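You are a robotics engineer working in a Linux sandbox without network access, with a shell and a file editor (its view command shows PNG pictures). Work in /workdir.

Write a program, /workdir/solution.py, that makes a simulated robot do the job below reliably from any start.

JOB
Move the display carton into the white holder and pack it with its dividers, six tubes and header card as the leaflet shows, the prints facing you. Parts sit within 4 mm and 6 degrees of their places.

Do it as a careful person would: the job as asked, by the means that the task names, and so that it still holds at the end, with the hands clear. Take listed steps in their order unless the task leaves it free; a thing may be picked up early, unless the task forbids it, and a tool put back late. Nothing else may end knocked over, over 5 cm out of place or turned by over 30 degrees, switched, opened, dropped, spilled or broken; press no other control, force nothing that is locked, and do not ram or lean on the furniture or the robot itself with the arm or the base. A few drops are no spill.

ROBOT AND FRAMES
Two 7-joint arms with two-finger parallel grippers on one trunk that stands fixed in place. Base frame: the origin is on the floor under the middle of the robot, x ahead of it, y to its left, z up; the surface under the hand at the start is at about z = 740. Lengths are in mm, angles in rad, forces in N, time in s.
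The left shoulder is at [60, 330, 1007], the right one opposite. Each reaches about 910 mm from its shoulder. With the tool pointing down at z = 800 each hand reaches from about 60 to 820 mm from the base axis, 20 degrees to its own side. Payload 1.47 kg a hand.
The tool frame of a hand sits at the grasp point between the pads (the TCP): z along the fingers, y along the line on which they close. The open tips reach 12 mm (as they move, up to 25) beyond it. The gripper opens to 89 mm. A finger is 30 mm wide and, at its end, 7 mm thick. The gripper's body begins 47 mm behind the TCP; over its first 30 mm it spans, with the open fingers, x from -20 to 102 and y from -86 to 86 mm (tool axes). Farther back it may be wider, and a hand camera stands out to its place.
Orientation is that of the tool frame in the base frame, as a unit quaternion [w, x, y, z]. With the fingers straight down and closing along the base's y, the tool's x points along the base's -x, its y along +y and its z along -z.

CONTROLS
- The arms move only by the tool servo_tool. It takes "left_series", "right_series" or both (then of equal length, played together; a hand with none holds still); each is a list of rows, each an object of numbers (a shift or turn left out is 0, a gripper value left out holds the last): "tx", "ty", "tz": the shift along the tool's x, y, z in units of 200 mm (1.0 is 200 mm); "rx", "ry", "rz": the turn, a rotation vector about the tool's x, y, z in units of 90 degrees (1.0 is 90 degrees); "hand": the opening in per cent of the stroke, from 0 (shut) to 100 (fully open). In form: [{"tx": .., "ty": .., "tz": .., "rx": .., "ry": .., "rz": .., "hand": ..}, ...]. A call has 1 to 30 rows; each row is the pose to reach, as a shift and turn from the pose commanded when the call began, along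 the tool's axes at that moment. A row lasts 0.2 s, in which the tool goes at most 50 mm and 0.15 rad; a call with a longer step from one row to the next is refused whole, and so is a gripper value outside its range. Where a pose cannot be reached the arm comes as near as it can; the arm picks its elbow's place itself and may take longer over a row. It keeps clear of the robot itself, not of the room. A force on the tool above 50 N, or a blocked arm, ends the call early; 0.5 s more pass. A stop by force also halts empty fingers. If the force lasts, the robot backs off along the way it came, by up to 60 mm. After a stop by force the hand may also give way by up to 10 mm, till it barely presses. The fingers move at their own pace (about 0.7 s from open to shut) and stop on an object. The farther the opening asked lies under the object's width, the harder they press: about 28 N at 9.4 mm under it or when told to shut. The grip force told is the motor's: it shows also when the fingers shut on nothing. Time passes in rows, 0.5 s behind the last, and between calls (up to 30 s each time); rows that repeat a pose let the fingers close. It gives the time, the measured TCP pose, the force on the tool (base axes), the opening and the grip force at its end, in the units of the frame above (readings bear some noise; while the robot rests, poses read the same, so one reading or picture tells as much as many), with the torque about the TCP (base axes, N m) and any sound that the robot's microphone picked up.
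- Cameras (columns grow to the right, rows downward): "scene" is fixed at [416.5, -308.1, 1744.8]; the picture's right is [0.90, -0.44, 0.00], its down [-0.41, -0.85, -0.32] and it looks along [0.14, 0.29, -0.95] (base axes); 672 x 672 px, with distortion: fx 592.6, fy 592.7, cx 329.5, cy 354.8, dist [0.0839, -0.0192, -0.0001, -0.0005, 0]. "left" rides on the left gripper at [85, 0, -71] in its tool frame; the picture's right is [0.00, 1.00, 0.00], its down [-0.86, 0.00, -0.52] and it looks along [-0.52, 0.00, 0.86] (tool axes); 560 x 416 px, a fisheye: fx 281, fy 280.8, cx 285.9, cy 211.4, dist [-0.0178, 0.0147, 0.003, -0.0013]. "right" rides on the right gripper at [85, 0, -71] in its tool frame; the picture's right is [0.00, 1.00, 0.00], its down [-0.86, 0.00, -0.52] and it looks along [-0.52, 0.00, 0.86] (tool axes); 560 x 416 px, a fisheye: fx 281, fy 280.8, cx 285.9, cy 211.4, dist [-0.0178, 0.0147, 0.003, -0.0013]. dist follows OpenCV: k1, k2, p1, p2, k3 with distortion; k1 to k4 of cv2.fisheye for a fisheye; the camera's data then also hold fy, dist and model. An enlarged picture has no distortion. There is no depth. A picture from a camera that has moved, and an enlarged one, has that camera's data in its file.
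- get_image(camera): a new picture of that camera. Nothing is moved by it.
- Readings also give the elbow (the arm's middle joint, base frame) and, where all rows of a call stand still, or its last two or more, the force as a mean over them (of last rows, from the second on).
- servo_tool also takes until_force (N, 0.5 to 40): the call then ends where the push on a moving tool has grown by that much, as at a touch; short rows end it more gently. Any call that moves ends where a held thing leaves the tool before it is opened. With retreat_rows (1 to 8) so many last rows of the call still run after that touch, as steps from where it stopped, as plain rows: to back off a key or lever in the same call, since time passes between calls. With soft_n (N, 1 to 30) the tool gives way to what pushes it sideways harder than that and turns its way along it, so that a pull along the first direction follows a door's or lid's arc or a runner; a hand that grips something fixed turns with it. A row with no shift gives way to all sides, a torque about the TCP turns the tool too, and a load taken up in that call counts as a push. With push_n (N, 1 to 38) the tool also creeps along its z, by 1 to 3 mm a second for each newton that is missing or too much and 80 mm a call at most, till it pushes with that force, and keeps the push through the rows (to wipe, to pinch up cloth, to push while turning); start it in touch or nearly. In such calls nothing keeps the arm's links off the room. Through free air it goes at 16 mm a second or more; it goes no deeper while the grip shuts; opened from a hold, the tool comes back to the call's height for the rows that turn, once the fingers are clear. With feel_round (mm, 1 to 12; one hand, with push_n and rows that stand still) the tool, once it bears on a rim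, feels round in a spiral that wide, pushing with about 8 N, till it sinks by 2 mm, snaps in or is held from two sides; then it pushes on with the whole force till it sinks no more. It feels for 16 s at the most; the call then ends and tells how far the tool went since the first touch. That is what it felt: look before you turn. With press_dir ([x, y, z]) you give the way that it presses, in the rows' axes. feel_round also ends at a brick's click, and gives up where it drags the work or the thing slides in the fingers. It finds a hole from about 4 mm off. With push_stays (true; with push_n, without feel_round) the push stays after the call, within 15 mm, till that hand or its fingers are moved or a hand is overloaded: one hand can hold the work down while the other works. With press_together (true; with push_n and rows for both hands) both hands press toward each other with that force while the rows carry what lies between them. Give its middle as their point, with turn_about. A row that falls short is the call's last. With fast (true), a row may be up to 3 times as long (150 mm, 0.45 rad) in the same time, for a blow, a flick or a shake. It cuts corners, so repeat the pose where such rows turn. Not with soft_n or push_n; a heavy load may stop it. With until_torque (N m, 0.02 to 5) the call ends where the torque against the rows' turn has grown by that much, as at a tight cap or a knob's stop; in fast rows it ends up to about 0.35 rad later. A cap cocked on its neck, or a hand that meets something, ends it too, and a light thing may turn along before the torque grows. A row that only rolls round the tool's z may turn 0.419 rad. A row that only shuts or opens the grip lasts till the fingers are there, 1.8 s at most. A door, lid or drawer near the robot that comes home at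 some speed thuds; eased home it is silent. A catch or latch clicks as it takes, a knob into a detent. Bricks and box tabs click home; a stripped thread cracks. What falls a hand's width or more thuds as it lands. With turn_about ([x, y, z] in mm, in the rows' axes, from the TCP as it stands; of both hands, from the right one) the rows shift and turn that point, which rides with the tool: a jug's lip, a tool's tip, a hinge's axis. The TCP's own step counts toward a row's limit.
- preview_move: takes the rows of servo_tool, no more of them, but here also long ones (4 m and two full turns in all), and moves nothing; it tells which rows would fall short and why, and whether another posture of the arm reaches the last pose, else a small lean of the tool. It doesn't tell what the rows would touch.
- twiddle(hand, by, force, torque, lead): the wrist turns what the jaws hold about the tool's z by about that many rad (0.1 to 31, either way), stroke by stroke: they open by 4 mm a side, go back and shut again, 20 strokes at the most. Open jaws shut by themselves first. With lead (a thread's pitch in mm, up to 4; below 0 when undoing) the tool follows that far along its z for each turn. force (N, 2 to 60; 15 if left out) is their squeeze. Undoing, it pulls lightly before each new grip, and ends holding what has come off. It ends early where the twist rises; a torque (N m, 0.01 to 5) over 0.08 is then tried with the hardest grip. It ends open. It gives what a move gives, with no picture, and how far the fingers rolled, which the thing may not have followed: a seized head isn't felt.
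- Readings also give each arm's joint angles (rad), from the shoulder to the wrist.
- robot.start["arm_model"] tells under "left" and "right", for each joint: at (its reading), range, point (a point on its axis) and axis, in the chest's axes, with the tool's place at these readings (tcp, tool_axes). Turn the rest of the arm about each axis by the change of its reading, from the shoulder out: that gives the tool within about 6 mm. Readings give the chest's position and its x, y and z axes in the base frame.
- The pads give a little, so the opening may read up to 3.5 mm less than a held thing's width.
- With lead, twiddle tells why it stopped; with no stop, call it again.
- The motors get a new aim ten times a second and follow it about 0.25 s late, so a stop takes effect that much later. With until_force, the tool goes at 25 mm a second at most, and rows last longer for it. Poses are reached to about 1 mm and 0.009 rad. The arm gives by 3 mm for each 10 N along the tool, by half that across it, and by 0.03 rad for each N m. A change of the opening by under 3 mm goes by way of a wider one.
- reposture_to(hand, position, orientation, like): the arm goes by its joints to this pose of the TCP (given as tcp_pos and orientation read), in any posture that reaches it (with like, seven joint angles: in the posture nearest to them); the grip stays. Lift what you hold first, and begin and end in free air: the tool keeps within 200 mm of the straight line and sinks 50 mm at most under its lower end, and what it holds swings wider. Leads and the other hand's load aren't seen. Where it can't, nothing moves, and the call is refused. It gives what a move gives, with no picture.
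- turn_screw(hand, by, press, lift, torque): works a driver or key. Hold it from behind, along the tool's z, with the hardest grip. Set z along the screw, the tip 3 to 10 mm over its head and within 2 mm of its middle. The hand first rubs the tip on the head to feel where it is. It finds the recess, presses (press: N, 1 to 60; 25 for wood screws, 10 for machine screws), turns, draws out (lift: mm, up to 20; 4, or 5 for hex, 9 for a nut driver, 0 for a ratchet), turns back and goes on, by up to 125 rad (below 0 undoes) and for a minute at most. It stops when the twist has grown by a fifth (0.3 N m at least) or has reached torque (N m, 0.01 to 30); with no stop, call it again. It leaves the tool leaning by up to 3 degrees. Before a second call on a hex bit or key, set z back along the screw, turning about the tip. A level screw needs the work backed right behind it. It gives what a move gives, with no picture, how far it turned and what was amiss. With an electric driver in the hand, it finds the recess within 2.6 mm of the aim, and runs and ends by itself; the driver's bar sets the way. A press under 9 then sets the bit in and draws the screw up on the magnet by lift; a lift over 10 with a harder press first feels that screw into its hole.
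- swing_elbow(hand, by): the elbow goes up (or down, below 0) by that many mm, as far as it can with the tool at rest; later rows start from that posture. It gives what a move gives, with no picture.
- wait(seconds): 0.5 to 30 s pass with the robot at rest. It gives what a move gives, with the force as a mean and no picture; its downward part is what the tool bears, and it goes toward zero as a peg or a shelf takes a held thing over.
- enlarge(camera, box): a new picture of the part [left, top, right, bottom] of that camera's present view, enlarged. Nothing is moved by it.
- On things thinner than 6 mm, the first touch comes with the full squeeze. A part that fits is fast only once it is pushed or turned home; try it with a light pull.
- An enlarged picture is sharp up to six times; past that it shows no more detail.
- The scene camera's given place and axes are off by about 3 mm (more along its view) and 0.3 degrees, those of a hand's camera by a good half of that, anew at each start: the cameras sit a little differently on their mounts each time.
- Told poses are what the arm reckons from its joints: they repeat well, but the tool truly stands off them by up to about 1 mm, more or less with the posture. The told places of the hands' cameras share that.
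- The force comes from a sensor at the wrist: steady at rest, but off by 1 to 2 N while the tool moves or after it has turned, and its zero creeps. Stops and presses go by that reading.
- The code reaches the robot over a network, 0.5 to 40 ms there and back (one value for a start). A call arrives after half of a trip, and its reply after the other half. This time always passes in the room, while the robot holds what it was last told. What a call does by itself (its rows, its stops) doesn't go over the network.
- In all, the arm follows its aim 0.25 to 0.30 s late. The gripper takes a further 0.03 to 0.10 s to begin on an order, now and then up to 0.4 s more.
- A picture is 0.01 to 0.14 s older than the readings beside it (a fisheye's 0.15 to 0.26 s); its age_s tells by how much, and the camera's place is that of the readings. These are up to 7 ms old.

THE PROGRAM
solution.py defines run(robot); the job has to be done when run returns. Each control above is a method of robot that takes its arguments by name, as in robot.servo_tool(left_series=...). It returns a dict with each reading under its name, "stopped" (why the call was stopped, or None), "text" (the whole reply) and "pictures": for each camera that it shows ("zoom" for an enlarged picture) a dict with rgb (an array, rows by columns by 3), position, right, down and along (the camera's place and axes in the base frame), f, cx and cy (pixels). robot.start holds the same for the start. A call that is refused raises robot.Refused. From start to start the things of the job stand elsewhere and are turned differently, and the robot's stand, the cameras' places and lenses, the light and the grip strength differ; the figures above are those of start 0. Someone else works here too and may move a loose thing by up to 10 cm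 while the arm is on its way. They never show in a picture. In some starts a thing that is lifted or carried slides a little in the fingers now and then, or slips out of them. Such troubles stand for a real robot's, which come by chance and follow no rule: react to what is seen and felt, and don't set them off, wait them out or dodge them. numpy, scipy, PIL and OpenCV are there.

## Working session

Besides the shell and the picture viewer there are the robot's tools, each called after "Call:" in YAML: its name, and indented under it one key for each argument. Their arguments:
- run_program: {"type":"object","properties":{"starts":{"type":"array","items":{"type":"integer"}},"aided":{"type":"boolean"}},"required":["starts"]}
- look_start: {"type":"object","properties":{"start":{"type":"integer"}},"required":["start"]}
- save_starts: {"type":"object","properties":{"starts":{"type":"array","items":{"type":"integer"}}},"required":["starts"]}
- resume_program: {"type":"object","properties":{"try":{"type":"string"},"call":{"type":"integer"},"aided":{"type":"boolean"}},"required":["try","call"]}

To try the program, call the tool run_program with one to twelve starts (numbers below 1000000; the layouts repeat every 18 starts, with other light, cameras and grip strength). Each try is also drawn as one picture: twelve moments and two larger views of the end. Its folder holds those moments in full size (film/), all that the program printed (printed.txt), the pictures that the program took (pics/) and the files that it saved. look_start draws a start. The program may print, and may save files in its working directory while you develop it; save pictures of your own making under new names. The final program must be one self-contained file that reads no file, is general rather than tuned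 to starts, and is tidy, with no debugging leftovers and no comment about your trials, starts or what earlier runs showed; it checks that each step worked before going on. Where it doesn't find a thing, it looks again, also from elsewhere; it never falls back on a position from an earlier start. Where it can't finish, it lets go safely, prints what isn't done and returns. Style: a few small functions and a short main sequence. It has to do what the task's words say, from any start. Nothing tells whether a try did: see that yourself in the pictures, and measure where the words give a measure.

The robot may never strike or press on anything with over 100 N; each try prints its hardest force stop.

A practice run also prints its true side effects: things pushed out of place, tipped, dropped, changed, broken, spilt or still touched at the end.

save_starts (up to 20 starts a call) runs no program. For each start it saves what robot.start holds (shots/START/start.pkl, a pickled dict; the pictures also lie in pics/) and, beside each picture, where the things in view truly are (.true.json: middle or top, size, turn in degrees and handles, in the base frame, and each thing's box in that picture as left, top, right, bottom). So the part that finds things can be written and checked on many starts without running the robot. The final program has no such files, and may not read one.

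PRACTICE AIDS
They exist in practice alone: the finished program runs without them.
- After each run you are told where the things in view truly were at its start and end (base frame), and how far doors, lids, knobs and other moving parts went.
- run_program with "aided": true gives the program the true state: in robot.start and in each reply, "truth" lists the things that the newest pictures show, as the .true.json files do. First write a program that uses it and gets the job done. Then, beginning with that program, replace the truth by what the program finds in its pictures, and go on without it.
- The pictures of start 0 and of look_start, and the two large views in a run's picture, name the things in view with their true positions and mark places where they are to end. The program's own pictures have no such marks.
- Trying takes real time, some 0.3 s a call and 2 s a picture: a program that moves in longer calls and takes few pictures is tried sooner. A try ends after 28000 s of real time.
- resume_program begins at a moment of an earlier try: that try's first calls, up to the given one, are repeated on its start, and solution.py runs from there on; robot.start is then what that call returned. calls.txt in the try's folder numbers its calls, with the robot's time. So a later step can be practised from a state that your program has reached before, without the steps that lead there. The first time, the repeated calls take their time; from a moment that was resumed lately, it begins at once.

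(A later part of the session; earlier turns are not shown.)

```bash
cd /workdir; sed -n 330,600p src/p5_job.py; cat dev/hook.py
```

```text
        """The ways, cheapest first, for an arm to take a part, or to leave it at one of (cost, pose)."""
        solids, steps = Solids([BENCH] + self.others(part) + self.perched[self.partner(arm)]), []
        movable = [tube for tube in self.loose(*TUBES) if tube not in keep]
        fixed = Solids([BENCH] + self.others(part, *movable))
        for (extra, place), grip in product([(0, part.pose)] if places is None else places, grips):
            placed = Body(part.shape, place)
            rise = HOVER if self.at_holder(placed) else grip.rise
            tool = place @ (grip.taken if places is None else grip.held)
            if not has_room(grip, tool, fixed):
                continue
            ends = [backed(tool, rise)] * (places is None) + [lifted(tool, rise)]
            cost, blockers = rate(arm, grip, placed, tool, ends, solids, movable)
            if cost < np.inf:
                cost += extra + grip.cost / 2 + 12 * self.tried[arm, id(grip)]
                steps.append(Step(cost, arm, grip, place, rise, blockers))
        return sorted(steps, key=by_cost)

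    def plans_by_one_hand(self, arm, part, places, keep):
        return [Plan(take.cost + leave.cost, part, take, leave)
                for take in self.steps(arm, part, SEATING[kind(part)], None, keep)
                for leave in self.steps(arm, part, [take.grip], places, keep)]

    def plans_by_two_hands(self, arm, part, places, keep):
        takes = self.steps(arm, part, LIFTING[kind(part)] + SEATING[kind(part)], None, keep)
        leaves = takes and self.steps(self.partner(arm), part, SEATING[kind(part)], places, keep)
        return [Plan(take.cost + leave.cost + PASSING_COST, part, take, leave)
                for take, leave in product(takes[:60], leaves[:24])]

    def plan(self, parts, places, keep=()):
        """The cheapest way to bring one of the parts to one of (cost, pose)."""
        plans = []
        for source in (self.plans_by_one_hand, self.plans_by_two_hands):
            if all(plan.cost > PASSING_COST for plan in plans):
                plans += [plan for part, arm in product(parts, self.arms)
                          for plan in source(arm, part, places, keep)]
        for plan in sorted(plans, key=by_cost):
            if plan.take.arm is plan.leave.arm or meeting(
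                    plan.take, plan.leave, plan.part, [BENCH] + self.others(plan.part)) is not None:
                return plan
        return None

    def plan_aside(self, tube, keep=()):
        """A plan that stands a tube on a free spot, or else the tube that is in the way of that."""
        plan = self.plan([tube], self.free_spots(tube), keep)
        if plan and plan.blockers:
            return self.plan_aside(plan.blockers[0], (*keep, tube))
        return plan

    def next_move(self, number):
        """The plan that fills a seat, with the seat's number; or else one that makes way for it."""
        name, places = SEATS[number].name, self.seat_poses(number)
        room = Solids([Body(SHAPES[name], places[0])])
        near = [thing for thing in self.loose(name, *TUBES) if room.gaps(Solids([thing]))[0] < 20]
        parts = [thing for thing in near if thing.name == name][:1] or self.loose(name)
        plan = self.plan(parts, [(0, place) for place in places])
        in_way = [thing for thing in near if thing not in parts] + (plan.blockers if plan else [])
        if plan and not in_way:
            return plan, number
        for tube in in_way:
            if aside := self.plan_aside(tube):
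                return aside, None
        raise Mishap(f"no way to get at the {name}")

    # ------------------------------------------------------------ handling

    def perch(self, arm):
        self.travel(arm, arm.station(*PERCH))
        arm.open_to(88)

    def reach_for(self, step, part):
        step.arm.open_to(step.grip.opening)
        self.travel(step.arm, backed(part.pose @ step.grip.taken, step.rise))

    def approach(self, step, part):
        """Gets ready to take a part. Tells whether all still stands as it was planned for."""
        self.perch(self.partner(step.arm))
        self.reach_for(step, part)
        if not self.measure(part):
            self.things.remove(part)
        if self.forget_moved(self.look(), 0.15) or part not in self.things:
            self.survey()
            return False
        return max(distance(step.place, part.pose, part.pivot)) < 7

    def grasp(self, step, part):
        arm, grip, tool = step.arm, step.grip, part.pose @ step.grip.taken
        arm.slide(backed(tool, step.rise - 10))
        arm.slide(backed(tool, -grip.extra), step=4, touch=5)
        short = -(inv(tool) @ arm.tool)[2, 3]
        if short < 4:
            arm.open_to(0)
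        if not (arm.holds and grip.width - 7 < arm.gap < max(grip.width + 7, grip.opening - 3)):
            arm.open_to(grip.opening)
            arm.slide(backed(tool, step.rise))
            raise Mishap(f"the fingers missed the {part.name}")
        self.in_hand = inv(backed(grip.held, short + grip.extra))

    def carry(self, arm, part, place):
        self.travel(arm, place @ inv(self.in_hand), part)
        part.pose = arm.tool @ self.in_hand

    def meet(self, take, leave, part, places):
        """Holds the part out to the other hand. Gives the step by which that is to leave it."""
        giving = take._replace(grip=take.grip._replace(held=inv(self.in_hand)))
        for leave in [leave] + self.steps(leave.arm, part, SEATING[kind(part)], places)[:20]:
            place = meeting(giving, leave, part, [BENCH] + self.others(part))
            if place is not None and not leave.blockers:
                self.carry(take.arm, part, place)
                return leave
        raise Mishap(f"no way to pass the {part.name} on")

    def hand_over(self, plan, places):
        """Passes the held part to the other hand. Gives the step by which that is to leave it."""
        giver, part = plan.take.arm, plan.part
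        for _ in range(3):
            leave, planned = self.meet(plan.take, plan.leave, part, places), part.pose
            self.reach_for(leave, part)
            if self.measure_held(giver, part) and max(distance(planned, part.pose, part.pivot)) < 12:
                self.grasp(leave, part)
                giver.open_to(plan.take.grip.opening)
                giver.slide(backed(giver.commanded, HOVER))
                part.pose = leave.arm.tool @ self.in_hand
                self.perch(giver)
                return leave
            self.perch(leave.arm)
        raise Mishap(f"the {part.name} is not steady in the hand")

    def line_up(self, arm, part, aim):
        """Moves the held part to its aim in the air, measuring how it really lies in the hand."""
        for _ in range(4):
            if self.measure_held(arm, part):
                off = max(distance(part.pose, aim()))
                if off > 12:
                    self.carry(arm, part, aim())
                    continue
                arm.slide(aim() @ inv(self.in_hand), step=8)
                if off < 5:
                    return
        raise Mishap(f"the {part.name} is not steady in the hand")

    def set_in(self, step, part, aim):
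        """Carries the held part to its aim, and lets go of it once it is down or well in its slot."""
        arm, hover = step.arm, step.rise
        self.carry(arm, part, lifted(aim(), hover))
        slack = 20 if self.packed and self.at_holder(part) else 5
        for aside in (0, 1, -1):
            self.line_up(arm, part, lambda: lifted(aim() @ pose((aside, aside, 0)), hover))
            above = arm.commanded
            arm.slide(lifted(above, -hover - 1), step=2.5, touch=5 if part.name in TUBES else 8)
            down = arm.holds and (arm.tool @ self.in_hand - aim())[2, 3] < slack
            if down:
                arm.open_to(step.grip.opening)
            arm.slide(above, step=8)
            part.pose = aim() if down else arm.tool @ self.in_hand
            if down:
                self.in_hand = None
                return
        raise Mishap(f"the {part.name} does not go in")

    def put_away(self, step, part, origin):
        """Leaves a part that is still held on a free spot, or else where it was."""
        part.pose = step.arm.tool @ self.in_hand
        grip = step.grip._replace(held=inv(self.in_hand))
        self.perch(self.partner(step.arm))
        for leave in self.steps(step.arm, part, [grip], self.free_spots(part) + [(100, origin)])[:1]:
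            self.set_in(leave, part, lambda: leave.place)

    def transfer(self, plan, number):
        """Takes a part and leaves it as planned, in the seat of that number if there is one."""
        step, part, origin = plan.take, plan.part, plan.part.pose

        def places():
            return [(0, place) for place in ([plan.leave.place] if number is None
                                             else self.seat_poses(number))]

        def aim():
            return min((place for _, place in places()), key=lambda place: norm(place - step.place))

        self.grasp(step, part)
        try:
            step.arm.slide(lifted(step.arm.commanded, step.rise), step=8)
            part.pose = step.arm.tool @ self.in_hand
            step = plan.leave if plan.leave.arm is step.arm else self.hand_over(plan, places())
            self.set_in(step, part, aim)
        except Mishap:
            if step.arm.holds:
                self.put_away(step, part, origin)
            raise

    def accept(self, part, number):
        """Counts a measured part as packed if it sits well in the seat of that number."""
        if number is not None and part in self.things and self.misfit(part, number) < 0.8:
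            self.packed[number] = part
        return number in self.packed

    def move(self, plan, number):
        part = plan.part
        self.tried.update((step.arm, id(step.grip)) for step in (plan.take, plan.leave))
        ready = self.approach(plan.take, part)
        if ready and not self.accept(part, number):
            self.transfer(plan, number)
            if not self.measure(part):
                raise Mishap(f"the {part.name} is not where it was put")
            self.accept(part, number)

    def let_go(self):
        """Sets down whatever is held and lifts the hands off the work."""
        self.in_hand = None
        for arm in self.arms:
            with suppress(Mishap):
                if arm.holds and not self.partner(arm).holds:
                    arm.slide(lifted(arm.tool, BENCH_TOP - arm.tool[2, 3]), step=5, touch=4)
            with suppress(Mishap):
                if arm.squeezes:
                    arm.open_to(arm.gap + 16)
            with suppress(Mishap):
                if arm.tool[2, 3] < 950:
                    arm.slide(backed(arm.tool, HOVER), step=8)

    def fill(self, number):
        """Fills one seat, starting afresh after each mishap. Tells whether it is filled."""
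        self.tried.clear()
        shaken = False
        for _ in range(ATTEMPTS):
            if number in self.packed:
                break
            try:
                if shaken or not self.loose(SEATS[number].name):
                    self.survey(SEATS[number].name)
                self.move(*self.next_move(number))
                shaken = False
            except Mishap as mishap:
                print(f"{SEATS[number].name}: {mishap}")
                self.let_go()
                shaken = True
        return number in self.packed

    def inspect(self):
        """Looks the display over; what is off its seat counts as loose again. Tells whether all sits."""
        self.look_from(PERCH)
        views = self.views_at(self.holder, self.packed[0].middle + (0, 0, 30))
        for number, part in list(self.packed.items()):
            if kind(part) in ("tube", "header") and not (
                    self.confirm(part, views, LEVEL) and self.misfit(part, number) < 1):
                del self.packed[number]
        return len(self.packed) == len(SEATS)

    def withdraw(self):
        self.let_go()
        with suppress(Mishap):
            for arm in sorted(self.arms, key=lambda arm: arm.tool[2, 3]):
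                self.perch(arm)


def run(robot):
    job = Job(robot)
    try:
        job.first_survey()
        for _ in range(3):
            if not all(job.fill(number) for number in range(len(SEATS))) or job.inspect():
                break
    except Mishap as mishap:
        print(mishap)
    job.withdraw()
    undone = [seat.name for number, seat in enumerate(SEATS) if number not in job.packed]
    print("Not done: " + ", ".join(undone) if undone else "The display is packed.")


# ======================= development harness
import pickle as _pk, time as _tm, traceback as _tb
_run = run
def run(robot):
    np.set_printoptions(precision=1, suppress=True, linewidth=200)
    out = open("dbg.txt", "w"); S = dict(n=0, truth={}, t=0.0); snaps = []; calls = []
    def say(*a): print(f"[{S['n']} {S['t']:.0f}s]", *a, file=out, flush=True)
    class Proxy:
        start, Refused = robot.start, robot.Refused
        def __getattr__(self, name):
            def f(**kw):
                S["n"] += 1
                try: r = getattr(robot, name)(**kw)
                except robot.Refused as e:
                    say("REFUSED", name, e, {k: np.round(v, 2) for k, v in kw.items() if k in ("position", "like")}); raise
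                S["t"] = r.get("time_s", S["t"])
                if r.get("truth") is not None and r.get("pictures"):
                    if S.get("tn", -9) < S["n"] - 1: S["truth"] = {}
                    S["tn"] = S["n"]
                    for t in r["truth"]: S["truth"][t["name"], tuple(t["centre"])] = t
                for p in (r.get("pictures") or {}).values(): p["n"] = S["n"]
                calls.append((name, kw, {k: v for k, v in r.items() if k != "pictures"}))
                if r["stopped"] and "as much as was asked" not in r["stopped"]: say("   stopped:", str(r["stopped"])[:150])
                for w in ("thud", "click", "crack"):
                    if w in r["text"]: say("   sound:", w)
                return r
            return f
    def yaw(T): return np.degrees(np.arctan2(-T[0, 1], T[1, 1]))
    def tilt(T): return np.degrees(np.arccos(T[2, 2].clip(-1, 1)))
    def show(T): return f"{T[:3,3]} y{yaw(T):.1f} t{tilt(T):.1f}"
    def err(b):
        c = [t for t in S["truth"].values() if b.name.split()[-1] in t["name"].split() and (b.name.split()[0] in t["name"] or "tube" in b.name)]
        if not c: return ""
        t = min(c, key=lambda t: norm(t["centre"] - b.middle)); m = 360 if b.name == "carton" else 180
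        return f"ERR{b.middle - t['centre']} y{(yaw(b.pose)-90-t['yaw']+m/2)%m-m/2:.1f} t{tilt(b.pose)-t['tilt']:.1f}"
    vi = View.__init__
    def vinit(self, picture, *a):
        vi(self, picture, *a); self.meta = {k: v for k, v in picture.items() if k != "rgb"}; self.tool0 = self.pose
    View.__init__ = vinit
    def vsnap(v): return dict(meta=v.meta, tool0=v.tool0, pose=v.pose, mount=v.mount.pose, grey=v.grey, rb=[(b.shape.colours, b.shape.corners, b.pose) for b in v.robot_bodies])
    def wrap(cls, name):
        old = getattr(cls, name)
        def deco(new): setattr(cls, name, lambda self, *a, **k: new(old, self, *a, **k))
        return deco
    Q = []
    @wrap(Job, "fitted")
    def _(old, self, *a):
        q = old(self, *a); Q.append(round(float(q[0]), 2)); return q
    @wrap(Job, "locate")
    def _(old, self, thing, views, *a, **k):
        Q.clear(); before = thing.pose; r = old(self, thing, views, *a, **k)
        snaps.append(dict(n=S["n"], name=thing.name, before=before, after=thing.pose, others=[(b.name, b.pose) for b in self.others(thing)], views=[vsnap(v) for v in views], truth=list(S["truth"].values())))
        d = distance(before, thing.pose, thing.pivot)
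        say(f"   see#{len(snaps)-1}", thing.name, "ok" if r else "FAIL", Q, show(thing.pose), f"moved {d[0]:.1f}/{d[1]:.1f}", err(thing)); return r
    @wrap(Job, "forget_moved")
    def _(old, self, views, *a):
        seen = agreement(self.things, views); r = old(self, views, *a)
        low = [(b.name, round(float(v[0]), 2), int(v[1])) for b, v in seen.items() if v[0] < 0.45 and v[1] > 300 and b.name not in FIXTURES]
        if low or r: say("   low", low, "GONE" if r else "", [b.name for b in r])
        return r
    @wrap(Job, "next_move")
    def _(old, self, number):
        t0 = _tm.process_time(); plan, k = r = old(self, number); t, l = plan.take, plan.leave; A = t.place @ t.grip.taken; B = l.place @ l.grip.held
        say(f"PLAN {number}->{k}", t.arm.side[0].upper() + ("" if t.arm is l.arm else "+"), plan.part.name, f"c{plan.cost:.0f} w{t.grip.width}", show(t.place), "" if k is not None else "-> " + show(l.place), f"lean {tilt(-A):.0f}/{tilt(-B):.0f}", f"cpu {_tm.process_time()-t0:.0f}"); return r
    @wrap(Job, "grasp")
    def _(old, self, step, part):
        old(self, step, part); say("   grasp", step.arm.side, "gap", step.arm.gap, "extra", round((inv(step.grip.held) @ inv(self.in_hand))[2, 3], 1), "F", step.arm.readings[step.arm.side + "_wrist_force"])
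    import json as _js, os as _os, random as _rd
    cfg = _js.load(open("/workdir/dev/cfg.json")); dropped = Counter(); say("cwd", _os.getcwd(), cfg)
    globals()["ATTEMPTS"] = cfg.get("attempts", ATTEMPTS)
    @wrap(Job, "fill")
    def _(old, self, number):
        if number in cfg.get("skip", []): return True
        r = old(self, number)
        if not r: say("UNFILLED", number)
        return r or (number > 1 and cfg.get("go_on", False))
    if cfg.get("survey_only"): Job.fill = lambda self, n: False
    if cfg.get("skip"): Job.inspect = lambda self: True
    @wrap(Job, "carry")
    def _(old, self, arm, part, place):
        if _rd.random() < cfg.get("drop", {}).get(kind(part), 0) and dropped[part.name] < cfg.get("times", 1):
            dropped[part.name] += 1; a, b = arm.tool, place @ inv(self.in_hand); f = min(1, max(0, _rd.uniform(*cfg.get("where", [0, 1]))))
            mid = nudged(a, np.r_[f * (b - a)[:3, 3], f * np.degrees(turn_between(a, b))], np.zeros(3))
            low = min(c[:, 2].min() for c in Solids([Body(part.shape, mid @ self.in_hand)]).corners)
            mid = nudged(mid, np.array([_rd.gauss(0, s) for s in (1, 1, 0, 1.5, 1.5, 1.5)]), np.zeros(3))
            try: self.travel(arm, lifted(mid, BENCH_TOP + (140 if 0 < f < 1 else _rd.uniform(85, 140)) - low), part)
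            except Mishap: return old(self, arm, part, place)
            say("FORCED DROP", part.name, round(f, 2)); arm.open_to(arm.gap + 6); arm.open_to(0); raise Mishap("practice drop")
        return old(self, arm, part, place)
    @wrap(Arm, "route")
    def _(old, self, *a):
        r = old(self, *a); say("   route", self.side, [int(self.tool_at(q)[2, 3]) for q in r]); return r
    @wrap(Arm, "slide")
    def _(old, self, target, *a, **k):
        r = old(self, target, *a, **k); d = distance(self.tool, target); F = np.array(self.readings[self.side + "_wrist_force"])
        if d[0] > 3.5 or norm(F) > 6: say("   slide", k, "off", (self.tool - target)[:3, 3], f"{d[1]:.1f}", "F", F, "gap", self.gap)
        return r
    @wrap(Job, "misfit")
    def _(old, self, part, number):
        r = old(self, part, number); say(f"   misfit {number} {r:.2f}"); return r
    @wrap(Job, "survey")
    def _(old, self, *a): say("SURVEY"); return old(self, *a)
    @wrap(Job, "let_go")
    def _(old, self, *a): say("LET GO"); return old(self, *a)
    @wrap(Job, "put_away")
    def _(old, self, *a): say("PUT AWAY"); return old(self, *a)
    mi = Mishap.__init__
    def minit(self, *a): say("MISHAP", *a); mi(self, *a)
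    Mishap.__init__ = minit
    t0 = _tm.time()
    try: _run(Proxy())
    except Exception: say(_tb.format_exc()); raise
    finally:
        say("END wall", round(_tm.time() - t0), "cpu", round(_tm.process_time()))
        _pk.dump(snaps, open("snaps.pkl", "wb")); _pk.dump(calls, open("calls.pkl", "wb"))
```

Call:
run_program:
  starts: [200,201,202,203,204,205,206,207]
  aided: true

```text
start 200: the program ran to its end; ended at 565 s after 296 calls; force stops 0; side effects: none; picture: runs/020_start200/film.png
truly, at the start (base frame, mm): display carton middle [455.0, 196.0, 773.0], turned -163.0 degrees; long divider middle [700.0, 120.0, 770.0], turned -90.0 degrees; short divider middle [648.0, 166.0, 770.0], turned -90.0 degrees; short divider middle [648.0, 74.0, 770.0], turned -90.0 degrees; display tube middle [480.0, -121.0, 799.0], turned 68.0 degrees; display tube middle [529.0, -450.0, 799.0], turned -151.0 degrees; display tube middle [477.0, -238.0, 799.0], turned -146.0 degrees; display tube middle [730.0, -233.0, 799.0], turned -161.0 degrees; display tube middle [580.0, -259.0, 805.0], turned 3.0 degrees; display tube middle [740.0, -86.0, 799.0], turned 49.0 degrees; header card middle [753.0, 120.0, 831.0], turned -90.0 degrees
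truly, at the end (base frame, mm): display carton middle [607.0, -149.0, 779.0], turned -89.0 degrees; long divider middle [605.0, -149.0, 773.0], turned 91.0 degrees; short divider middle [605.0, -125.0, 773.0], turned -179.0 degrees; short divider middle [606.0, -174.0, 773.0], turned -179.0 degrees; display tube middle [480.0, -121.0, 799.0], turned 68.0 degrees; display tube middle [529.0, -450.0, 799.0], turned -151.0 degrees; display tube middle [477.0, -238.0, 799.0], turned -146.0 degrees; display tube middle [730.0, -233.0, 799.0], turned -161.0 degrees; display tube middle [328.0, -68.0, 799.0], turned 90.0 degrees; display tube middle [740.0, -86.0, 799.0], turned 49.0 degrees; header card middle [753.0, 120.0, 831.0], turned -90.0 degrees
long divider: practice drop
short divider: practice drop
short divider: practice drop
Not done: cream tube, green tube, pink tube, cream tube, green tube, pink tube, header card

start 201: the program ran to its end; ended at 360 s after 168 calls; force stops 0; side effects: none; picture: runs/020_start201/film.png
truly, at the start (base frame, mm): display carton middle [456.0, 107.0, 773.0], turned 53.0 degrees; long divider middle [700.0, 170.0, 770.0], turned -90.0 degrees; short divider middle [648.0, 216.0, 770.0], turned -90.0 degrees; short divider middle [648.0, 124.0, 770.0], turned -90.0 degrees; display tube middle [339.0, -211.0, 799.0], turned -67.0 degrees; display tube middle [452.0, -181.0, 799.0], turned 93.0 degrees; display tube middle [515.0, -269.0, 799.0], turned 164.0 degrees; display tube middle [482.0, -335.0, 799.0], turned -26.0 degrees; display tube middle [505.0, -429.0, 799.0], turned 22.0 degrees; display tube middle [728.0, -181.0, 799.0], turned 148.0 degrees; header card middle [753.0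, 170.0, 831.0], turned -90.0 degrees
truly, at the end (base frame, mm): display carton middle [608.0, -99.0, 779.0], turned -90.0 degrees; long divider middle [606.0, -99.0, 773.0], turned -90.0 degrees; short divider middle [606.0, -74.0, 773.0], turned -180.0 degrees; short divider middle [569.0, -6.0, 768.0], turned 4.0 degrees; display tube middle [339.0, -211.0, 799.0], turned -67.0 degrees; display tube middle [452.0, -181.0, 799.0], turned 93.0 degrees; display tube middle [515.0, -269.0, 799.0], turned 164.0 degrees; display tube middle [482.0, -335.0, 799.0], turned -26.0 degrees; display tube middle [505.0, -429.0, 799.0], turned 22.0 degrees; display tube middle [728.0, -181.0, 799.0], turned 148.0 degrees; header card middle [753.0, 170.0, 831.0], turned -90.0 degrees
short divider: practice drop
short divider: practice drop
Not done: short divider, short divider, cream tube, green tube, pink tube, cream tube, green tube, pink tube, header card

start 202: the program ran to its end; ended at 258 s after 128 calls; force stops 0; side effects: none; picture: runs/020_start202/film.png
truly, at the start (base frame, mm): display carton middle [479.0, 197.0, 773.0], turned 91.0 degrees; long divider middle [700.0, 220.0, 770.0], turned -90.0 degrees; short divider middle [648.0, 266.0, 770.0], turned -90.0 degrees; short divider middle [648.0, 174.0, 770.0], turned -90.0 degrees; display tube middle [734.0, -466.0, 799.0], turned 158.0 degrees; display tube middle [473.0, -394.0, 799.0], turned -132.0 degrees; display tube middle [477.0, -135.0, 799.0], turned 153.0 degrees; display tube middle [762.0, -393.0, 799.0], turned 100.0 degrees; display tube middle [790.0, -216.0, 799.0], turned 26.0 degrees; display tube middle [615.0, -211.0, 764.0], turned 41.0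 degrees; header card middle [753.0, 220.0, 831.0], turned -90.0 degrees
truly, at the end (base frame, mm): display carton middle [607.0, -50.0, 779.0], turned -90.0 degrees; long divider middle [593.0, -37.0, 780.0], turned 97.0 degrees; short divider middle [648.0, 266.0, 770.0], turned -90.0 degrees; short divider middle [648.0, 174.0, 770.0], turned -90.0 degrees; display tube middle [734.0, -466.0, 799.0], turned 158.0 degrees; display tube middle [473.0, -394.0, 799.0], turned -132.0 degrees; display tube middle [477.0, -135.0, 799.0], turned 153.0 degrees; display tube middle [762.0, -393.0, 799.0], turned 100.0 degrees; display tube middle [790.0, -216.0, 799.0], turned 26.0 degrees; display tube middle [615.0, -211.0, 764.0], turned 41.0 degrees; header card middle [753.0, 220.0, 831.0], turned -90.0 degrees
long divider: practice drop
long divider: practice drop
long divider: no way to get at the long divider
Not done: long divider, short divider, short divider, cream tube, green tube, pink tube, cream tube, green tube, pink tube, header card

start 203: the program ran to its end; ended at 280 s after 132 calls; force stops 0; side effects: none; picture: runs/020_start203/film.png
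truly, at the start (base frame, mm): display carton middle [355.0, 185.0, 773.0], turned 65.0 degrees; long divider middle [700.0, 320.0, 770.0], turned -90.0 degrees; short divider middle [648.0, 366.0, 770.0], turned -90.0 degrees; short divider middle [648.0, 274.0, 770.0], turned -90.0 degrees; display tube middle [454.0, -36.0, 799.0], turned -23.0 degrees; display tube middle [668.0, -333.0, 805.0], turned 25.0 degrees; display tube middle [674.0, 76.0, 805.0], turned 95.0 degrees; display tube middle [470.0, -145.0, 799.0], turned 34.0 degrees; display tube middle [470.0, 46.0, 799.0], turned -60.0 degrees; display tube middle [726.0, -54.0, 799.0], turned 180.0 degrees; header card middle [753.0, 320.0, 831.0], turned -90.0 degrees
truly, at the end (base frame, mm): display carton middle [607.0, 50.0, 779.0], turned -90.0 degrees; long divider middle [602.0, 83.0, 784.0], turned -88.0 degrees; short divider middle [648.0, 366.0, 770.0], turned -90.0 degrees; short divider middle [648.0, 274.0, 770.0], turned -90.0 degrees; display tube middle [454.0, -36.0, 799.0], turned -23.0 degrees; display tube middle [668.0, -333.0, 805.0], turned 25.0 degrees; display tube middle [468.0, 411.0, 799.0], turned 0.0 degrees; display tube middle [470.0, -145.0, 799.0], turned 34.0 degrees; display tube middle [470.0, 46.0, 799.0], turned -60.0 degrees; display tube middle [726.0, -54.0, 799.0], turned 180.0 degrees; header card middle [753.0, 320.0, 831.0], turned -90.0 degrees
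long divider: practice drop
Not done: long divider, short divider, short divider, cream tube, green tube, pink tube, cream tube, green tube, pink tube, header card

start 204: the program ran to its end; ended at 344 s after 180 calls; force stops 0; side effects: none; picture: runs/020_start204/film.png
truly, at the start (base frame, mm): display carton middle [444.0, 308.0, 773.0], turned 152.0 degrees; long divider middle [700.0, 270.0, 770.0], turned -90.0 degrees; short divider middle [648.0, 316.0, 770.0], turned -90.0 degrees; short divider middle [648.0, 224.0, 770.0], turned -90.0 degrees; display tube middle [443.0, 9.0, 799.0], turned -140.0 degrees; display tube middle [485.0, -293.0, 799.0], turned -111.0 degrees; display tube middle [539.0, 33.0, 805.0], turned -178.0 degrees; display tube middle [755.0, -246.0, 799.0], turned -126.0 degrees; display tube middle [744.0, -63.0, 749.0], turned -94.0 degrees; display tube middle [459.0, -71.0, 799.0], turned 59.0 degrees; header card middle [753.0, 270.0, 831.0], turned -90.0 degrees
truly, at the end (base frame, mm): display carton middle [608.0, 0.0, 779.0], turned -90.0 degrees; long divider middle [606.0, 1.0, 773.0], turned -90.0 degrees; short divider middle [578.0, -7.0, 792.0], turned 167.0 degrees; short divider middle [605.0, 41.0, 801.0], turned -17.0 degrees; display tube middle [443.0, 9.0, 799.0], turned -140.0 degrees; display tube middle [485.0, -293.0, 799.0], turned -111.0 degrees; display tube middle [325.0, 123.0, 799.0], turned 136.0 degrees; display tube middle [755.0, -246.0, 799.0], turned -126.0 degrees; display tube middle [744.0, -63.0, 749.0], turned -94.0 degrees; display tube middle [459.0, -71.0, 799.0], turned 59.0 degrees; header card middle [753.0, 270.0, 831.0], turned -90.0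 degrees
short divider: practice drop
short divider: practice drop
short divider: no way to get at the short divider
Not done: short divider, short divider, cream tube, green tube, pink tube, cream tube, green tube, pink tube, header card

start 205: the program ran to its end; ended at 328 s after 164 calls; force stops 0; side effects: none; picture: runs/020_start205/film.png
truly, at the start (base frame, mm): display carton middle [486.0, 142.0, 773.0], turned 153.0 degrees; long divider middle [700.0, 220.0, 770.0], turned -90.0 degrees; short divider middle [648.0, 266.0, 770.0], turned -90.0 degrees; short divider middle [648.0, 174.0, 770.0], turned -90.0 degrees; display tube middle [774.0, -109.0, 749.0], turned -87.0 degrees; display tube middle [485.0, -91.0, 799.0], turned -3.0 degrees; display tube middle [767.0, -364.0, 749.0], turned 91.0 degrees; display tube middle [484.0, -326.0, 749.0], turned 77.0 degrees; display tube middle [571.0, -84.0, 805.0], turned -4.0 degrees; display tube middle [467.0, -382.0, 799.0], turned -30.0 degrees; header card middle [753.0, 220.0, 831.0], turned -90.0 degrees
truly, at the end (base frame, mm): display carton middle [607.0, -50.0, 779.0], turned -90.0 degrees; long divider middle [606.0, -50.0, 773.0], turned -90.0 degrees; short divider middle [648.0, 266.0, 770.0], turned -90.0 degrees; short divider middle [605.0, -18.0, 796.0], turned -1.0 degrees; display tube middle [774.0, -109.0, 749.0], turned -87.0 degrees; display tube middle [485.0, -91.0, 799.0], turned -3.0 degrees; display tube middle [767.0, -364.0, 749.0], turned 91.0 degrees; display tube middle [484.0, -326.0, 749.0], turned 77.0 degrees; display tube middle [328.0, -6.0, 799.0], turned 90.0 degrees; display tube middle [467.0, -382.0, 799.0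], turned -30.0 degrees; header card middle [753.0, 220.0, 831.0], turned -90.0 degrees
short divider: practice drop
short divider: no way to get at the short divider
short divider: no way to get at the short divider
Not done: short divider, short divider, cream tube, green tube, pink tube, cream tube, green tube, pink tube, header card

start 206: the program ran to its end; ended at 432 s after 222 calls; force stops 0; side effects: none; picture: runs/020_start206/film.png
truly, at the start (base frame, mm): display carton middle [463.0, 79.0, 773.0], turned 52.0 degrees; long divider middle [700.0, 120.0, 770.0], turned -90.0 degrees; short divider middle [648.0, 166.0, 770.0], turned -90.0 degrees; short divider middle [648.0, 74.0, 770.0], turned -90.0 degrees; display tube middle [404.0, -158.0, 799.0], turned -173.0 degrees; display tube middle [528.0, -410.0, 799.0], turned 127.0 degrees; display tube middle [588.0, -83.0, 805.0], turned 118.0 degrees; display tube middle [641.0, -583.0, 799.0], turned -179.0 degrees; display tube middle [608.0, -216.0, 805.0], turned -148.0 degrees; display tube middle [733.0, -190.0, 799.0], turned 122.0 degrees; header card middle [753.0, 120.0, 831.0], turned -90.0 degrees
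truly, at the end (base frame, mm): display carton middle [608.0, -149.0, 779.0], turned -90.0 degrees; long divider middle [606.0, -149.0, 773.0], turned -90.0 degrees; short divider middle [615.0, -104.0, 806.0], turned -16.0 degrees; short divider middle [606.0, -124.0, 773.0], turned -180.0 degrees; display tube middle [404.0, -158.0, 799.0], turned -173.0 degrees; display tube middle [528.0, -410.0, 799.0], turned 127.0 degrees; display tube middle [399.0, -510.0, 799.0], turned 135.0 degrees; display tube middle [641.0, -583.0, 799.0], turned -179.0 degrees; display tube middle [398.0, -310.0, 799.0], turned -90.0 degrees; display tube middle [733.0, -190.0, 799.0], turned 122.0 degrees; header card middle [753.0, 120.0, 831.0], turned -90.0 degrees
short divider: practice drop
Not done: short divider, cream tube, green tube, pink tube, cream tube, green tube, pink tube, header card

start 207: the program ran to its end; ended at 256 s after 129 calls; force stops 0; side effects: none; picture: runs/020_start207/film.png
truly, at the start (base frame, mm): display carton middle [365.0, 105.0, 773.0], turned 29.0 degrees; long divider middle [700.0, 270.0, 770.0], turned -90.0 degrees; short divider middle [648.0, 316.0, 770.0], turned -90.0 degrees; short divider middle [648.0, 224.0, 770.0], turned -90.0 degrees; display tube middle [760.0, -37.0, 799.0], turned 178.0 degrees; display tube middle [424.0, -175.0, 799.0], turned 19.0 degrees; display tube middle [745.0, -116.0, 799.0], turned 167.0 degrees; display tube middle [475.0, -334.0, 799.0], turned 77.0 degrees; display tube middle [724.0, -381.0, 799.0], turned 32.0 degrees; display tube middle [443.0, -88.0, 799.0], turned 70.0 degrees; header card middle [753.0, 270.0, 831.0], turned -90.0 degrees
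truly, at the end (base frame, mm): display carton middle [607.0, 0.0, 779.0], turned -90.0 degrees; long divider middle [605.0, 0.0, 773.0], turned -90.0 degrees; short divider middle [648.0, 316.0, 770.0], turned -90.0 degrees; short divider middle [596.0, 33.0, 811.0], turned 1.0 degrees; display tube middle [760.0, -37.0, 799.0], turned 178.0 degrees; display tube middle [424.0, -175.0, 799.0], turned 19.0 degrees; display tube middle [745.0, -116.0, 799.0], turned 167.0 degrees; display tube middle [475.0, -334.0, 799.0], turned 77.0 degrees; display tube middle [724.0, -381.0, 799.0], turned 32.0 degrees; display tube middle [443.0, -88.0, 799.0], turned 70.0 degrees; header card middle [753.0, 270.0, 831.0], turned -90.0 degrees
short divider: practice drop
short divider: no way to get at the short divider
short divider: no way to get at the short divider
Not done: short divider, short divider, cream tube, green tube, pink tube, cream tube, green tube, pink tube, header card
```

```bash
cd /workdir/dev; cat sum.sh; for s in 201 202 203 204 205 206 207; do echo "=== $s"; grep -n -E "FORCED|MISHAP|SURVEY|PLAN|see#.*(long|short)|UNFILLED|GONE" ../runs/020_start$s/dbg.txt | awk '/FORCED/{f=1} f' | cut -c1-230 | head -24; done
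```

```text
#!/bin/bash
# summary of runs: sum.sh 012 [pattern]
for d in /workdir/runs/$1*; do echo "== $(basename $d)"; grep -E "${2:-MISHAP|FAIL|FORCED|GONE|END|PUT AWAY|REFUSED|Error|\+ }" $d/dbg.txt | sed 's/the commanded pose is now the measured one//; s/  */ /g' | cut -c1-${W:-150} | head -n ${N:-40}; done
=== 201
64:[97 200s] FORCED DROP short divider 0.83
65:[99 202s] MISHAP practice drop
67:[101 206s] SURVEY
72:[119 226s]    low [('short divider', 0.0, 6759)] GONE ['short divider']
73:[119 226s]    see#39 short divider ok [1.55] [647.4 216.2 745. ] y0.2 t0.7 moved 0.8/0.4 ERR[-0.5  0.5 -1. ] y0.2 t0.7
74:[119 226s]    see#40 short divider ok [0.39, 0.98, 1.07, 1.08, 1.16, 1.65, 1.59, 1.39] [570.4 -15.4 789.6] y-85.7 t154.2 moved 937.0/161.1 ERR[ 0.6  1.  -0. ] y0.3 t0.2
75:[119 226s] PLAN 2->2 L short divider c110 w3 [647.4 216.2 745. ] y0.2 t0.7  lean 1/0 cpu 1
77:[126 265s]    see#41 short divider ok [1.88] [649.  218.4 744.6] y-0.1 t0.4 moved 2.7/0.5 ERR[ 1.   2.6 -1.4] y-0.1 t0.4
81:[135 279s] FORCED DROP short divider 1
82:[137 282s] MISHAP practice drop
84:[139 285s] SURVEY
89:[157 306s]    low [('short divider', 0.01, 6690)] GONE ['short divider']
90:[157 306s]    see#42 short divider ok [1.64, 1.57] [570.4 -15.4 789.6] y-85.7 t154.2 moved 0.0/0.0 ERR[ 0.6  1.  -0. ] y0.3 t0.2
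91:[157 306s]    see#43 short divider ok [0.33, 0.37, 1.08, 1.06, 1.05, 1.11, 1.4, 1.37, 1.38, 1.39] [577.6 -99.6 772.6] y113.4 t92.3 moved 952.8/92.4 ERR[-28.4 -49.6  -1.3] y23.4 t92.3
92:[157 306s] PLAN 2->2 R+ short divider c377 w3 [577.6 -99.6 772.6] y113.4 t92.3  lean 6/8 cpu 6
94:[162 343s]    see#44 short divider ok [1.02, 1.26, 1.16, 1.13, 1.09, 1.13] [ 568.2 -147.2  778.5] y55.0 t91.2 moved 11.3/179.8 ERR[-37.8 -49.2   5. ] y-35.0 t91.2
95:[165 351s] UNFILLED 2
=== 202
53:[68 156s] FORCED DROP long divider 0.89
54:[70 158s] MISHAP practice drop
56:[72 162s] SURVEY
61:[90 180s]    low [('long divider', 0.05, 12088)] GONE ['long divider']
62:[90 180s]    see#36 long divider ok [0.42, 1.19, 1.19, 1.21, 1.25, 1.59, 1.73] [615.3 -21.8 780.6] y3.0 t25.0 moved 993.0/25.2 ERR[-0.2  1.1 -0.6] y-0.0 t-0.0
63:[90 180s] PLAN 1->1 R long divider c65 w3 [615.3 -21.8 780.6] y3.0 t25.0  lean 25/0 cpu 5
65:[96 216s]    see#37 long divider ok [1.83, 1.75] [614.9 -21.6 781. ] y3.0 t25.1 moved 0.6/0.1 ERR[-0.7  1.2 -0.2] y0.0 t0.1
69:[106 234s] FORCED DROP long divider 0.98
70:[108 236s] MISHAP practice drop
72:[110 240s] SURVEY
77:[128 258s]    low [('long divider', 0.32, 25551)] GONE ['long divider']
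78:[128 258s]    see#38 long divider ok [0.41, 1.21, 1.19, 1.27, 1.27, 1.3, 1.27, 1.26, 1.29] [578.8 -34.9 750.1] y177.7 t90.0 moved 944.4/178.4 ERR[  9.8   1.1 -29.9] y-9.3 t-0.0
79:[128 258s] MISHAP no way to get at the long divider
81:[128 258s] UNFILLED 1
=== 203
60:[92 188s] FORCED DROP long divider 0.84
61:[94 190s] MISHAP practice drop
63:[96 194s] SURVEY
68:[113 212s]    low [('long divider', 0.04, 11855)] GONE ['long divider']
69:[113 212s]    see#39 long divider ok [0.4, 1.13, 1.11, 1.2, 1.2, 1.2, 1.23, 1.22, 1.3] [591.5  77.5 768.8] y10.9 t83.8 moved 971.3/87.9 ERR[ 13.1  -1.9 -12.6] y8.9 t-7.2
70:[113 212s] PLAN 1->1 L+ long divider c342 w48 [591.5  77.5 768.8] y10.9 t83.8  lean 25/0 cpu 3
72:[118 246s]    see#40 long divider ok [1.2, 1.25, 1.34, 1.4, 1.33, 1.38] [621.7  71.4 790.1] y3.6 t90.2 moved 27.8/176.6 ERR[ -4.3 -13.1   6. ] y1.6 t-0.8
73:[121 256s] PLAN 1->1 L+ long divider c306 w48 [621.7  71.4 790.1] y3.6 t90.2  lean 13/0 cpu 7
75:[125 267s]    see#41 long divider ok [1.76, 1.58] [626.7  83.  785.7] y2.3 t91.7 moved 14.4/3.3 ERR[ 0.8 -0.6  1. ] y0.3 t0.7
76:[128 271s] UNFILLED 1
=== 204
69:[119 242s] FORCED DROP short divider 0.82
70:[121 244s] MISHAP practice drop
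72:[123 247s] SURVEY
77:[141 265s]    low [('short divider', 0.01, 6925)] GONE ['short divider']
78:[141 265s]    see#42 short divider ok [1.61] [648.6 317.7 746. ] y0.1 t0.3 moved 0.5/0.6 ERR[ 0.5  1.6 -0. ] y0.1 t0.3
79:[141 265s]    see#43 short divider ok [0.44, 1.25, 1.32, 1.26, 1.22, 1.22, 1.3, 1.17, 1.13] [653.9 -46.7 750.3] y179.2 t90.0 moved 962.5/179.4 ERR[ 23.9 -87.3 -51.7] y-73.8 t-8.0
80:[141 265s] PLAN 2->2 L short divider c107 w3 [648.6 317.7 746. ] y0.1 t0.3  lean 0/0 cpu 1
82:[148 303s]    see#44 short divider ok [1.84] [649.  320.4 745.3] y0.2 t0.1 moved 2.9/0.2 ERR[ 1.   4.4 -0.7] y0.2 t0.1
86:[158 319s] FORCED DROP short divider 1
87:[160 321s] MISHAP practice drop
89:[162 324s] SURVEY
94:[180 344s]    low [('short divider', 0.01, 6574)] GONE ['short divider']
95:[180 344s]    see#45 short divider FAIL [1.23, 1.23] [653.8 -46.7 750.3] y179.3 t90.0 moved 0.2/0.1 ERR[ 51.8 -39.4 -41.7] y-77.7 t-3.0
96:[180 344s]    see#46 short divider ok [0.39, 0.45, 0.91, 0.91, 1.22, 1.24, 1.75, 1.67] [584.4  17.7 793.5] y77.5 t93.2 moved 962.3/123.0 ERR[1.5 1.2 0.2] y0.5 t0.2
97:[180 344s]    see#47 short divider ok [0.39, 0.45, 1.27, 1.33, 1.36, 1.38, 1.27, 1.3, 0.46, 0.49] [560.9 -29.8 750.4] y-178.7 t90.0 moved 933.0/179.1 ERR[  6.9 -22.2 -41.6] y-75.7 t-3.0
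98:[180 344s] MISHAP no way to get at the short divider
100:[180 344s] UNFILLED 2
=== 205
70:[126 256s] FORCED DROP short divider 0.96
71:[128 258s] MISHAP practice drop
73:[130 262s] SURVEY
78:[148 281s]    low [('short divider', 0.0, 6818)] GONE ['short divider']
79:[148 281s]    see#42 short divider ok [1.56] [650.8 265.3 745.9] y-0.7 t0.2 moved 0.8/0.4 ERR[ 2.7 -0.7 -0.1] y-0.7 t0.2
80:[148 281s]    see#43 short divider ok [0.44, 1.31, 1.32, 1.23, 1.23, 1.31, 1.34, 1.3, 1.37] [579.4   5.5 750.6] y-1.1 t90.0 moved 944.5/90.0 ERR[ -1.6  23.  -45.4] y89.9 t90.0
81:[148 281s] MISHAP no way to get at the short divider
83:[148 281s] SURVEY
88:[164 328s]    see#44 short divider ok [1.55] [651.  265.2 745.9] y-1.0 t0.2 moved 0.2/0.3 ERR[ 2.9 -0.8 -0.1] y-1.0 t0.2
89:[164 328s]    see#45 short divider FAIL [1.22, 1.22] [578.5   5.5 750.6] y-0.7 t90.0 moved 0.9/0.4 ERR[ -2.5  23.2 -45.4] y-89.7 t90.0
90:[164 328s]    see#46 short divider ok [0.42, 1.2, 1.2, 1.26, 1.72] [608.8 -13.3 753.5] y-0.4 t99.3 moved 932.2/99.4 ERR[-19.9   5.1 -46.4] y-89.4 t99.3
91:[164 328s] MISHAP no way to get at the short divider
93:[164 328s] UNFILLED 2
=== 206
90:[182 350s] FORCED DROP short divider 0.86
91:[184 353s] MISHAP practice drop
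93:[186 356s] SURVEY
98:[204 377s]    low [('short divider', 0.02, 6528)] GONE ['short divider']
99:[204 377s]    see#48 short divider FAIL [0.41, 0.43, 1.04, 1.08, 1.11, 1.16, 0.47, 0.43, 0.96, 1.31] [ 575.3 -121.1  749.2] y42.1 t94.0 moved 941.3/103.9 ERR[-13.1  19.1 -25.5] y-47.9 t93.0
100:[204 377s]    see#49 short divider ok [0.41, 0.43, 1.01, 1.04, 1.0, 1.09, 1.3, 1.34, 1.26, 1.31] [ 642.1 -198.8  814.7] y-164.3 t144.9 moved 1023.7/148.8 ERR[ 41.2 -62.   22.1] y-74.3 t143.9
101:[204 377s] PLAN 3->3 R+ short divider c390 w3 [ 642.1 -198.8  814.7] y-164.3 t144.9  lean 18/16 cpu 2
103:[209 414s]    see#50 short divider ok [1.44, 1.47] [ 654.9 -175.   776. ] y-166.6 t38.3 moved 2.4/175.4 ERR[ 42.  -64.2  21.8] y-76.6 t37.3
104:[212 417s] PLAN 3->3 R short divider c159 w3 [ 654.9 -175.   776. ] y-166.6 t38.3  lean 26/16 cpu 0
106:[216 423s]    see#51 short divider ok [1.41, 1.46] [ 641.1 -201.9  813.2] y-166.2 t141.8 moved 0.7/178.8 ERR[ 41.5 -64.5  21.4] y-76.2 t140.8
108:[219 426s] UNFILLED 3
=== 207
62:[92 187s] FORCED DROP short divider 0.95
63:[94 189s] MISHAP practice drop
65:[96 193s] SURVEY
70:[113 210s]    low [('short divider', 0.0, 7079)] GONE ['short divider']
71:[113 210s]    see#39 short divider FAIL [1.45] [649.2 316.2 745.6] y1.4 t0.0 moved 0.5/1.0 ERR[ 1.1  0.2 -0.4] y1.4 t0.0
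72:[113 210s]    see#40 short divider ok [1.45, 0.45, 1.27, 1.41, 1.28, 1.32, 1.49, 0.67, 0.62] [649.2 316.2 745.6] y1.3 t0.0 moved 1037.9/1.3 ERR[ 1.2  0.2 -0.4] y1.3 t0.0
73:[113 210s]    see#41 short divider ok [0.45, 1.18, 1.2, 1.21, 1.2, 1.32, 1.3, 0.7, 0.6] [577.2  50.1 751.1] y-1.7 t90.0 moved 944.7/90.0 ERR[  5.2  16.4 -59.9] y87.3 t62.0
74:[113 210s] MISHAP no way to get at the short divider
76:[113 210s] SURVEY
81:[129 256s]    see#42 short divider ok [1.47] [649.1 316.5 745.6] y1.7 t0.0 moved 0.3/0.4 ERR[ 1.1  0.4 -0.4] y1.7 t0.0
82:[129 256s]    see#43 short divider FAIL [1.21, 1.2] [576.9  48.2 751. ] y-1.8 t90.0 moved 2.0/0.1 ERR[  4.9  14.4 -60. ] y87.2 t62.0
83:[129 256s]    see#44 short divider ok [0.43, 1.17, 1.18, 1.23, 1.22, 1.45, 1.26, 1.26] [578.4 -32.3 745.7] y-179.7 t5.3 moved 942.8/179.7 ERR[-19.8 -65.5 -41.4] y89.3 t-22.7
84:[129 256s] MISHAP no way to get at the short divider
86:[129 256s] UNFILLED 2
```

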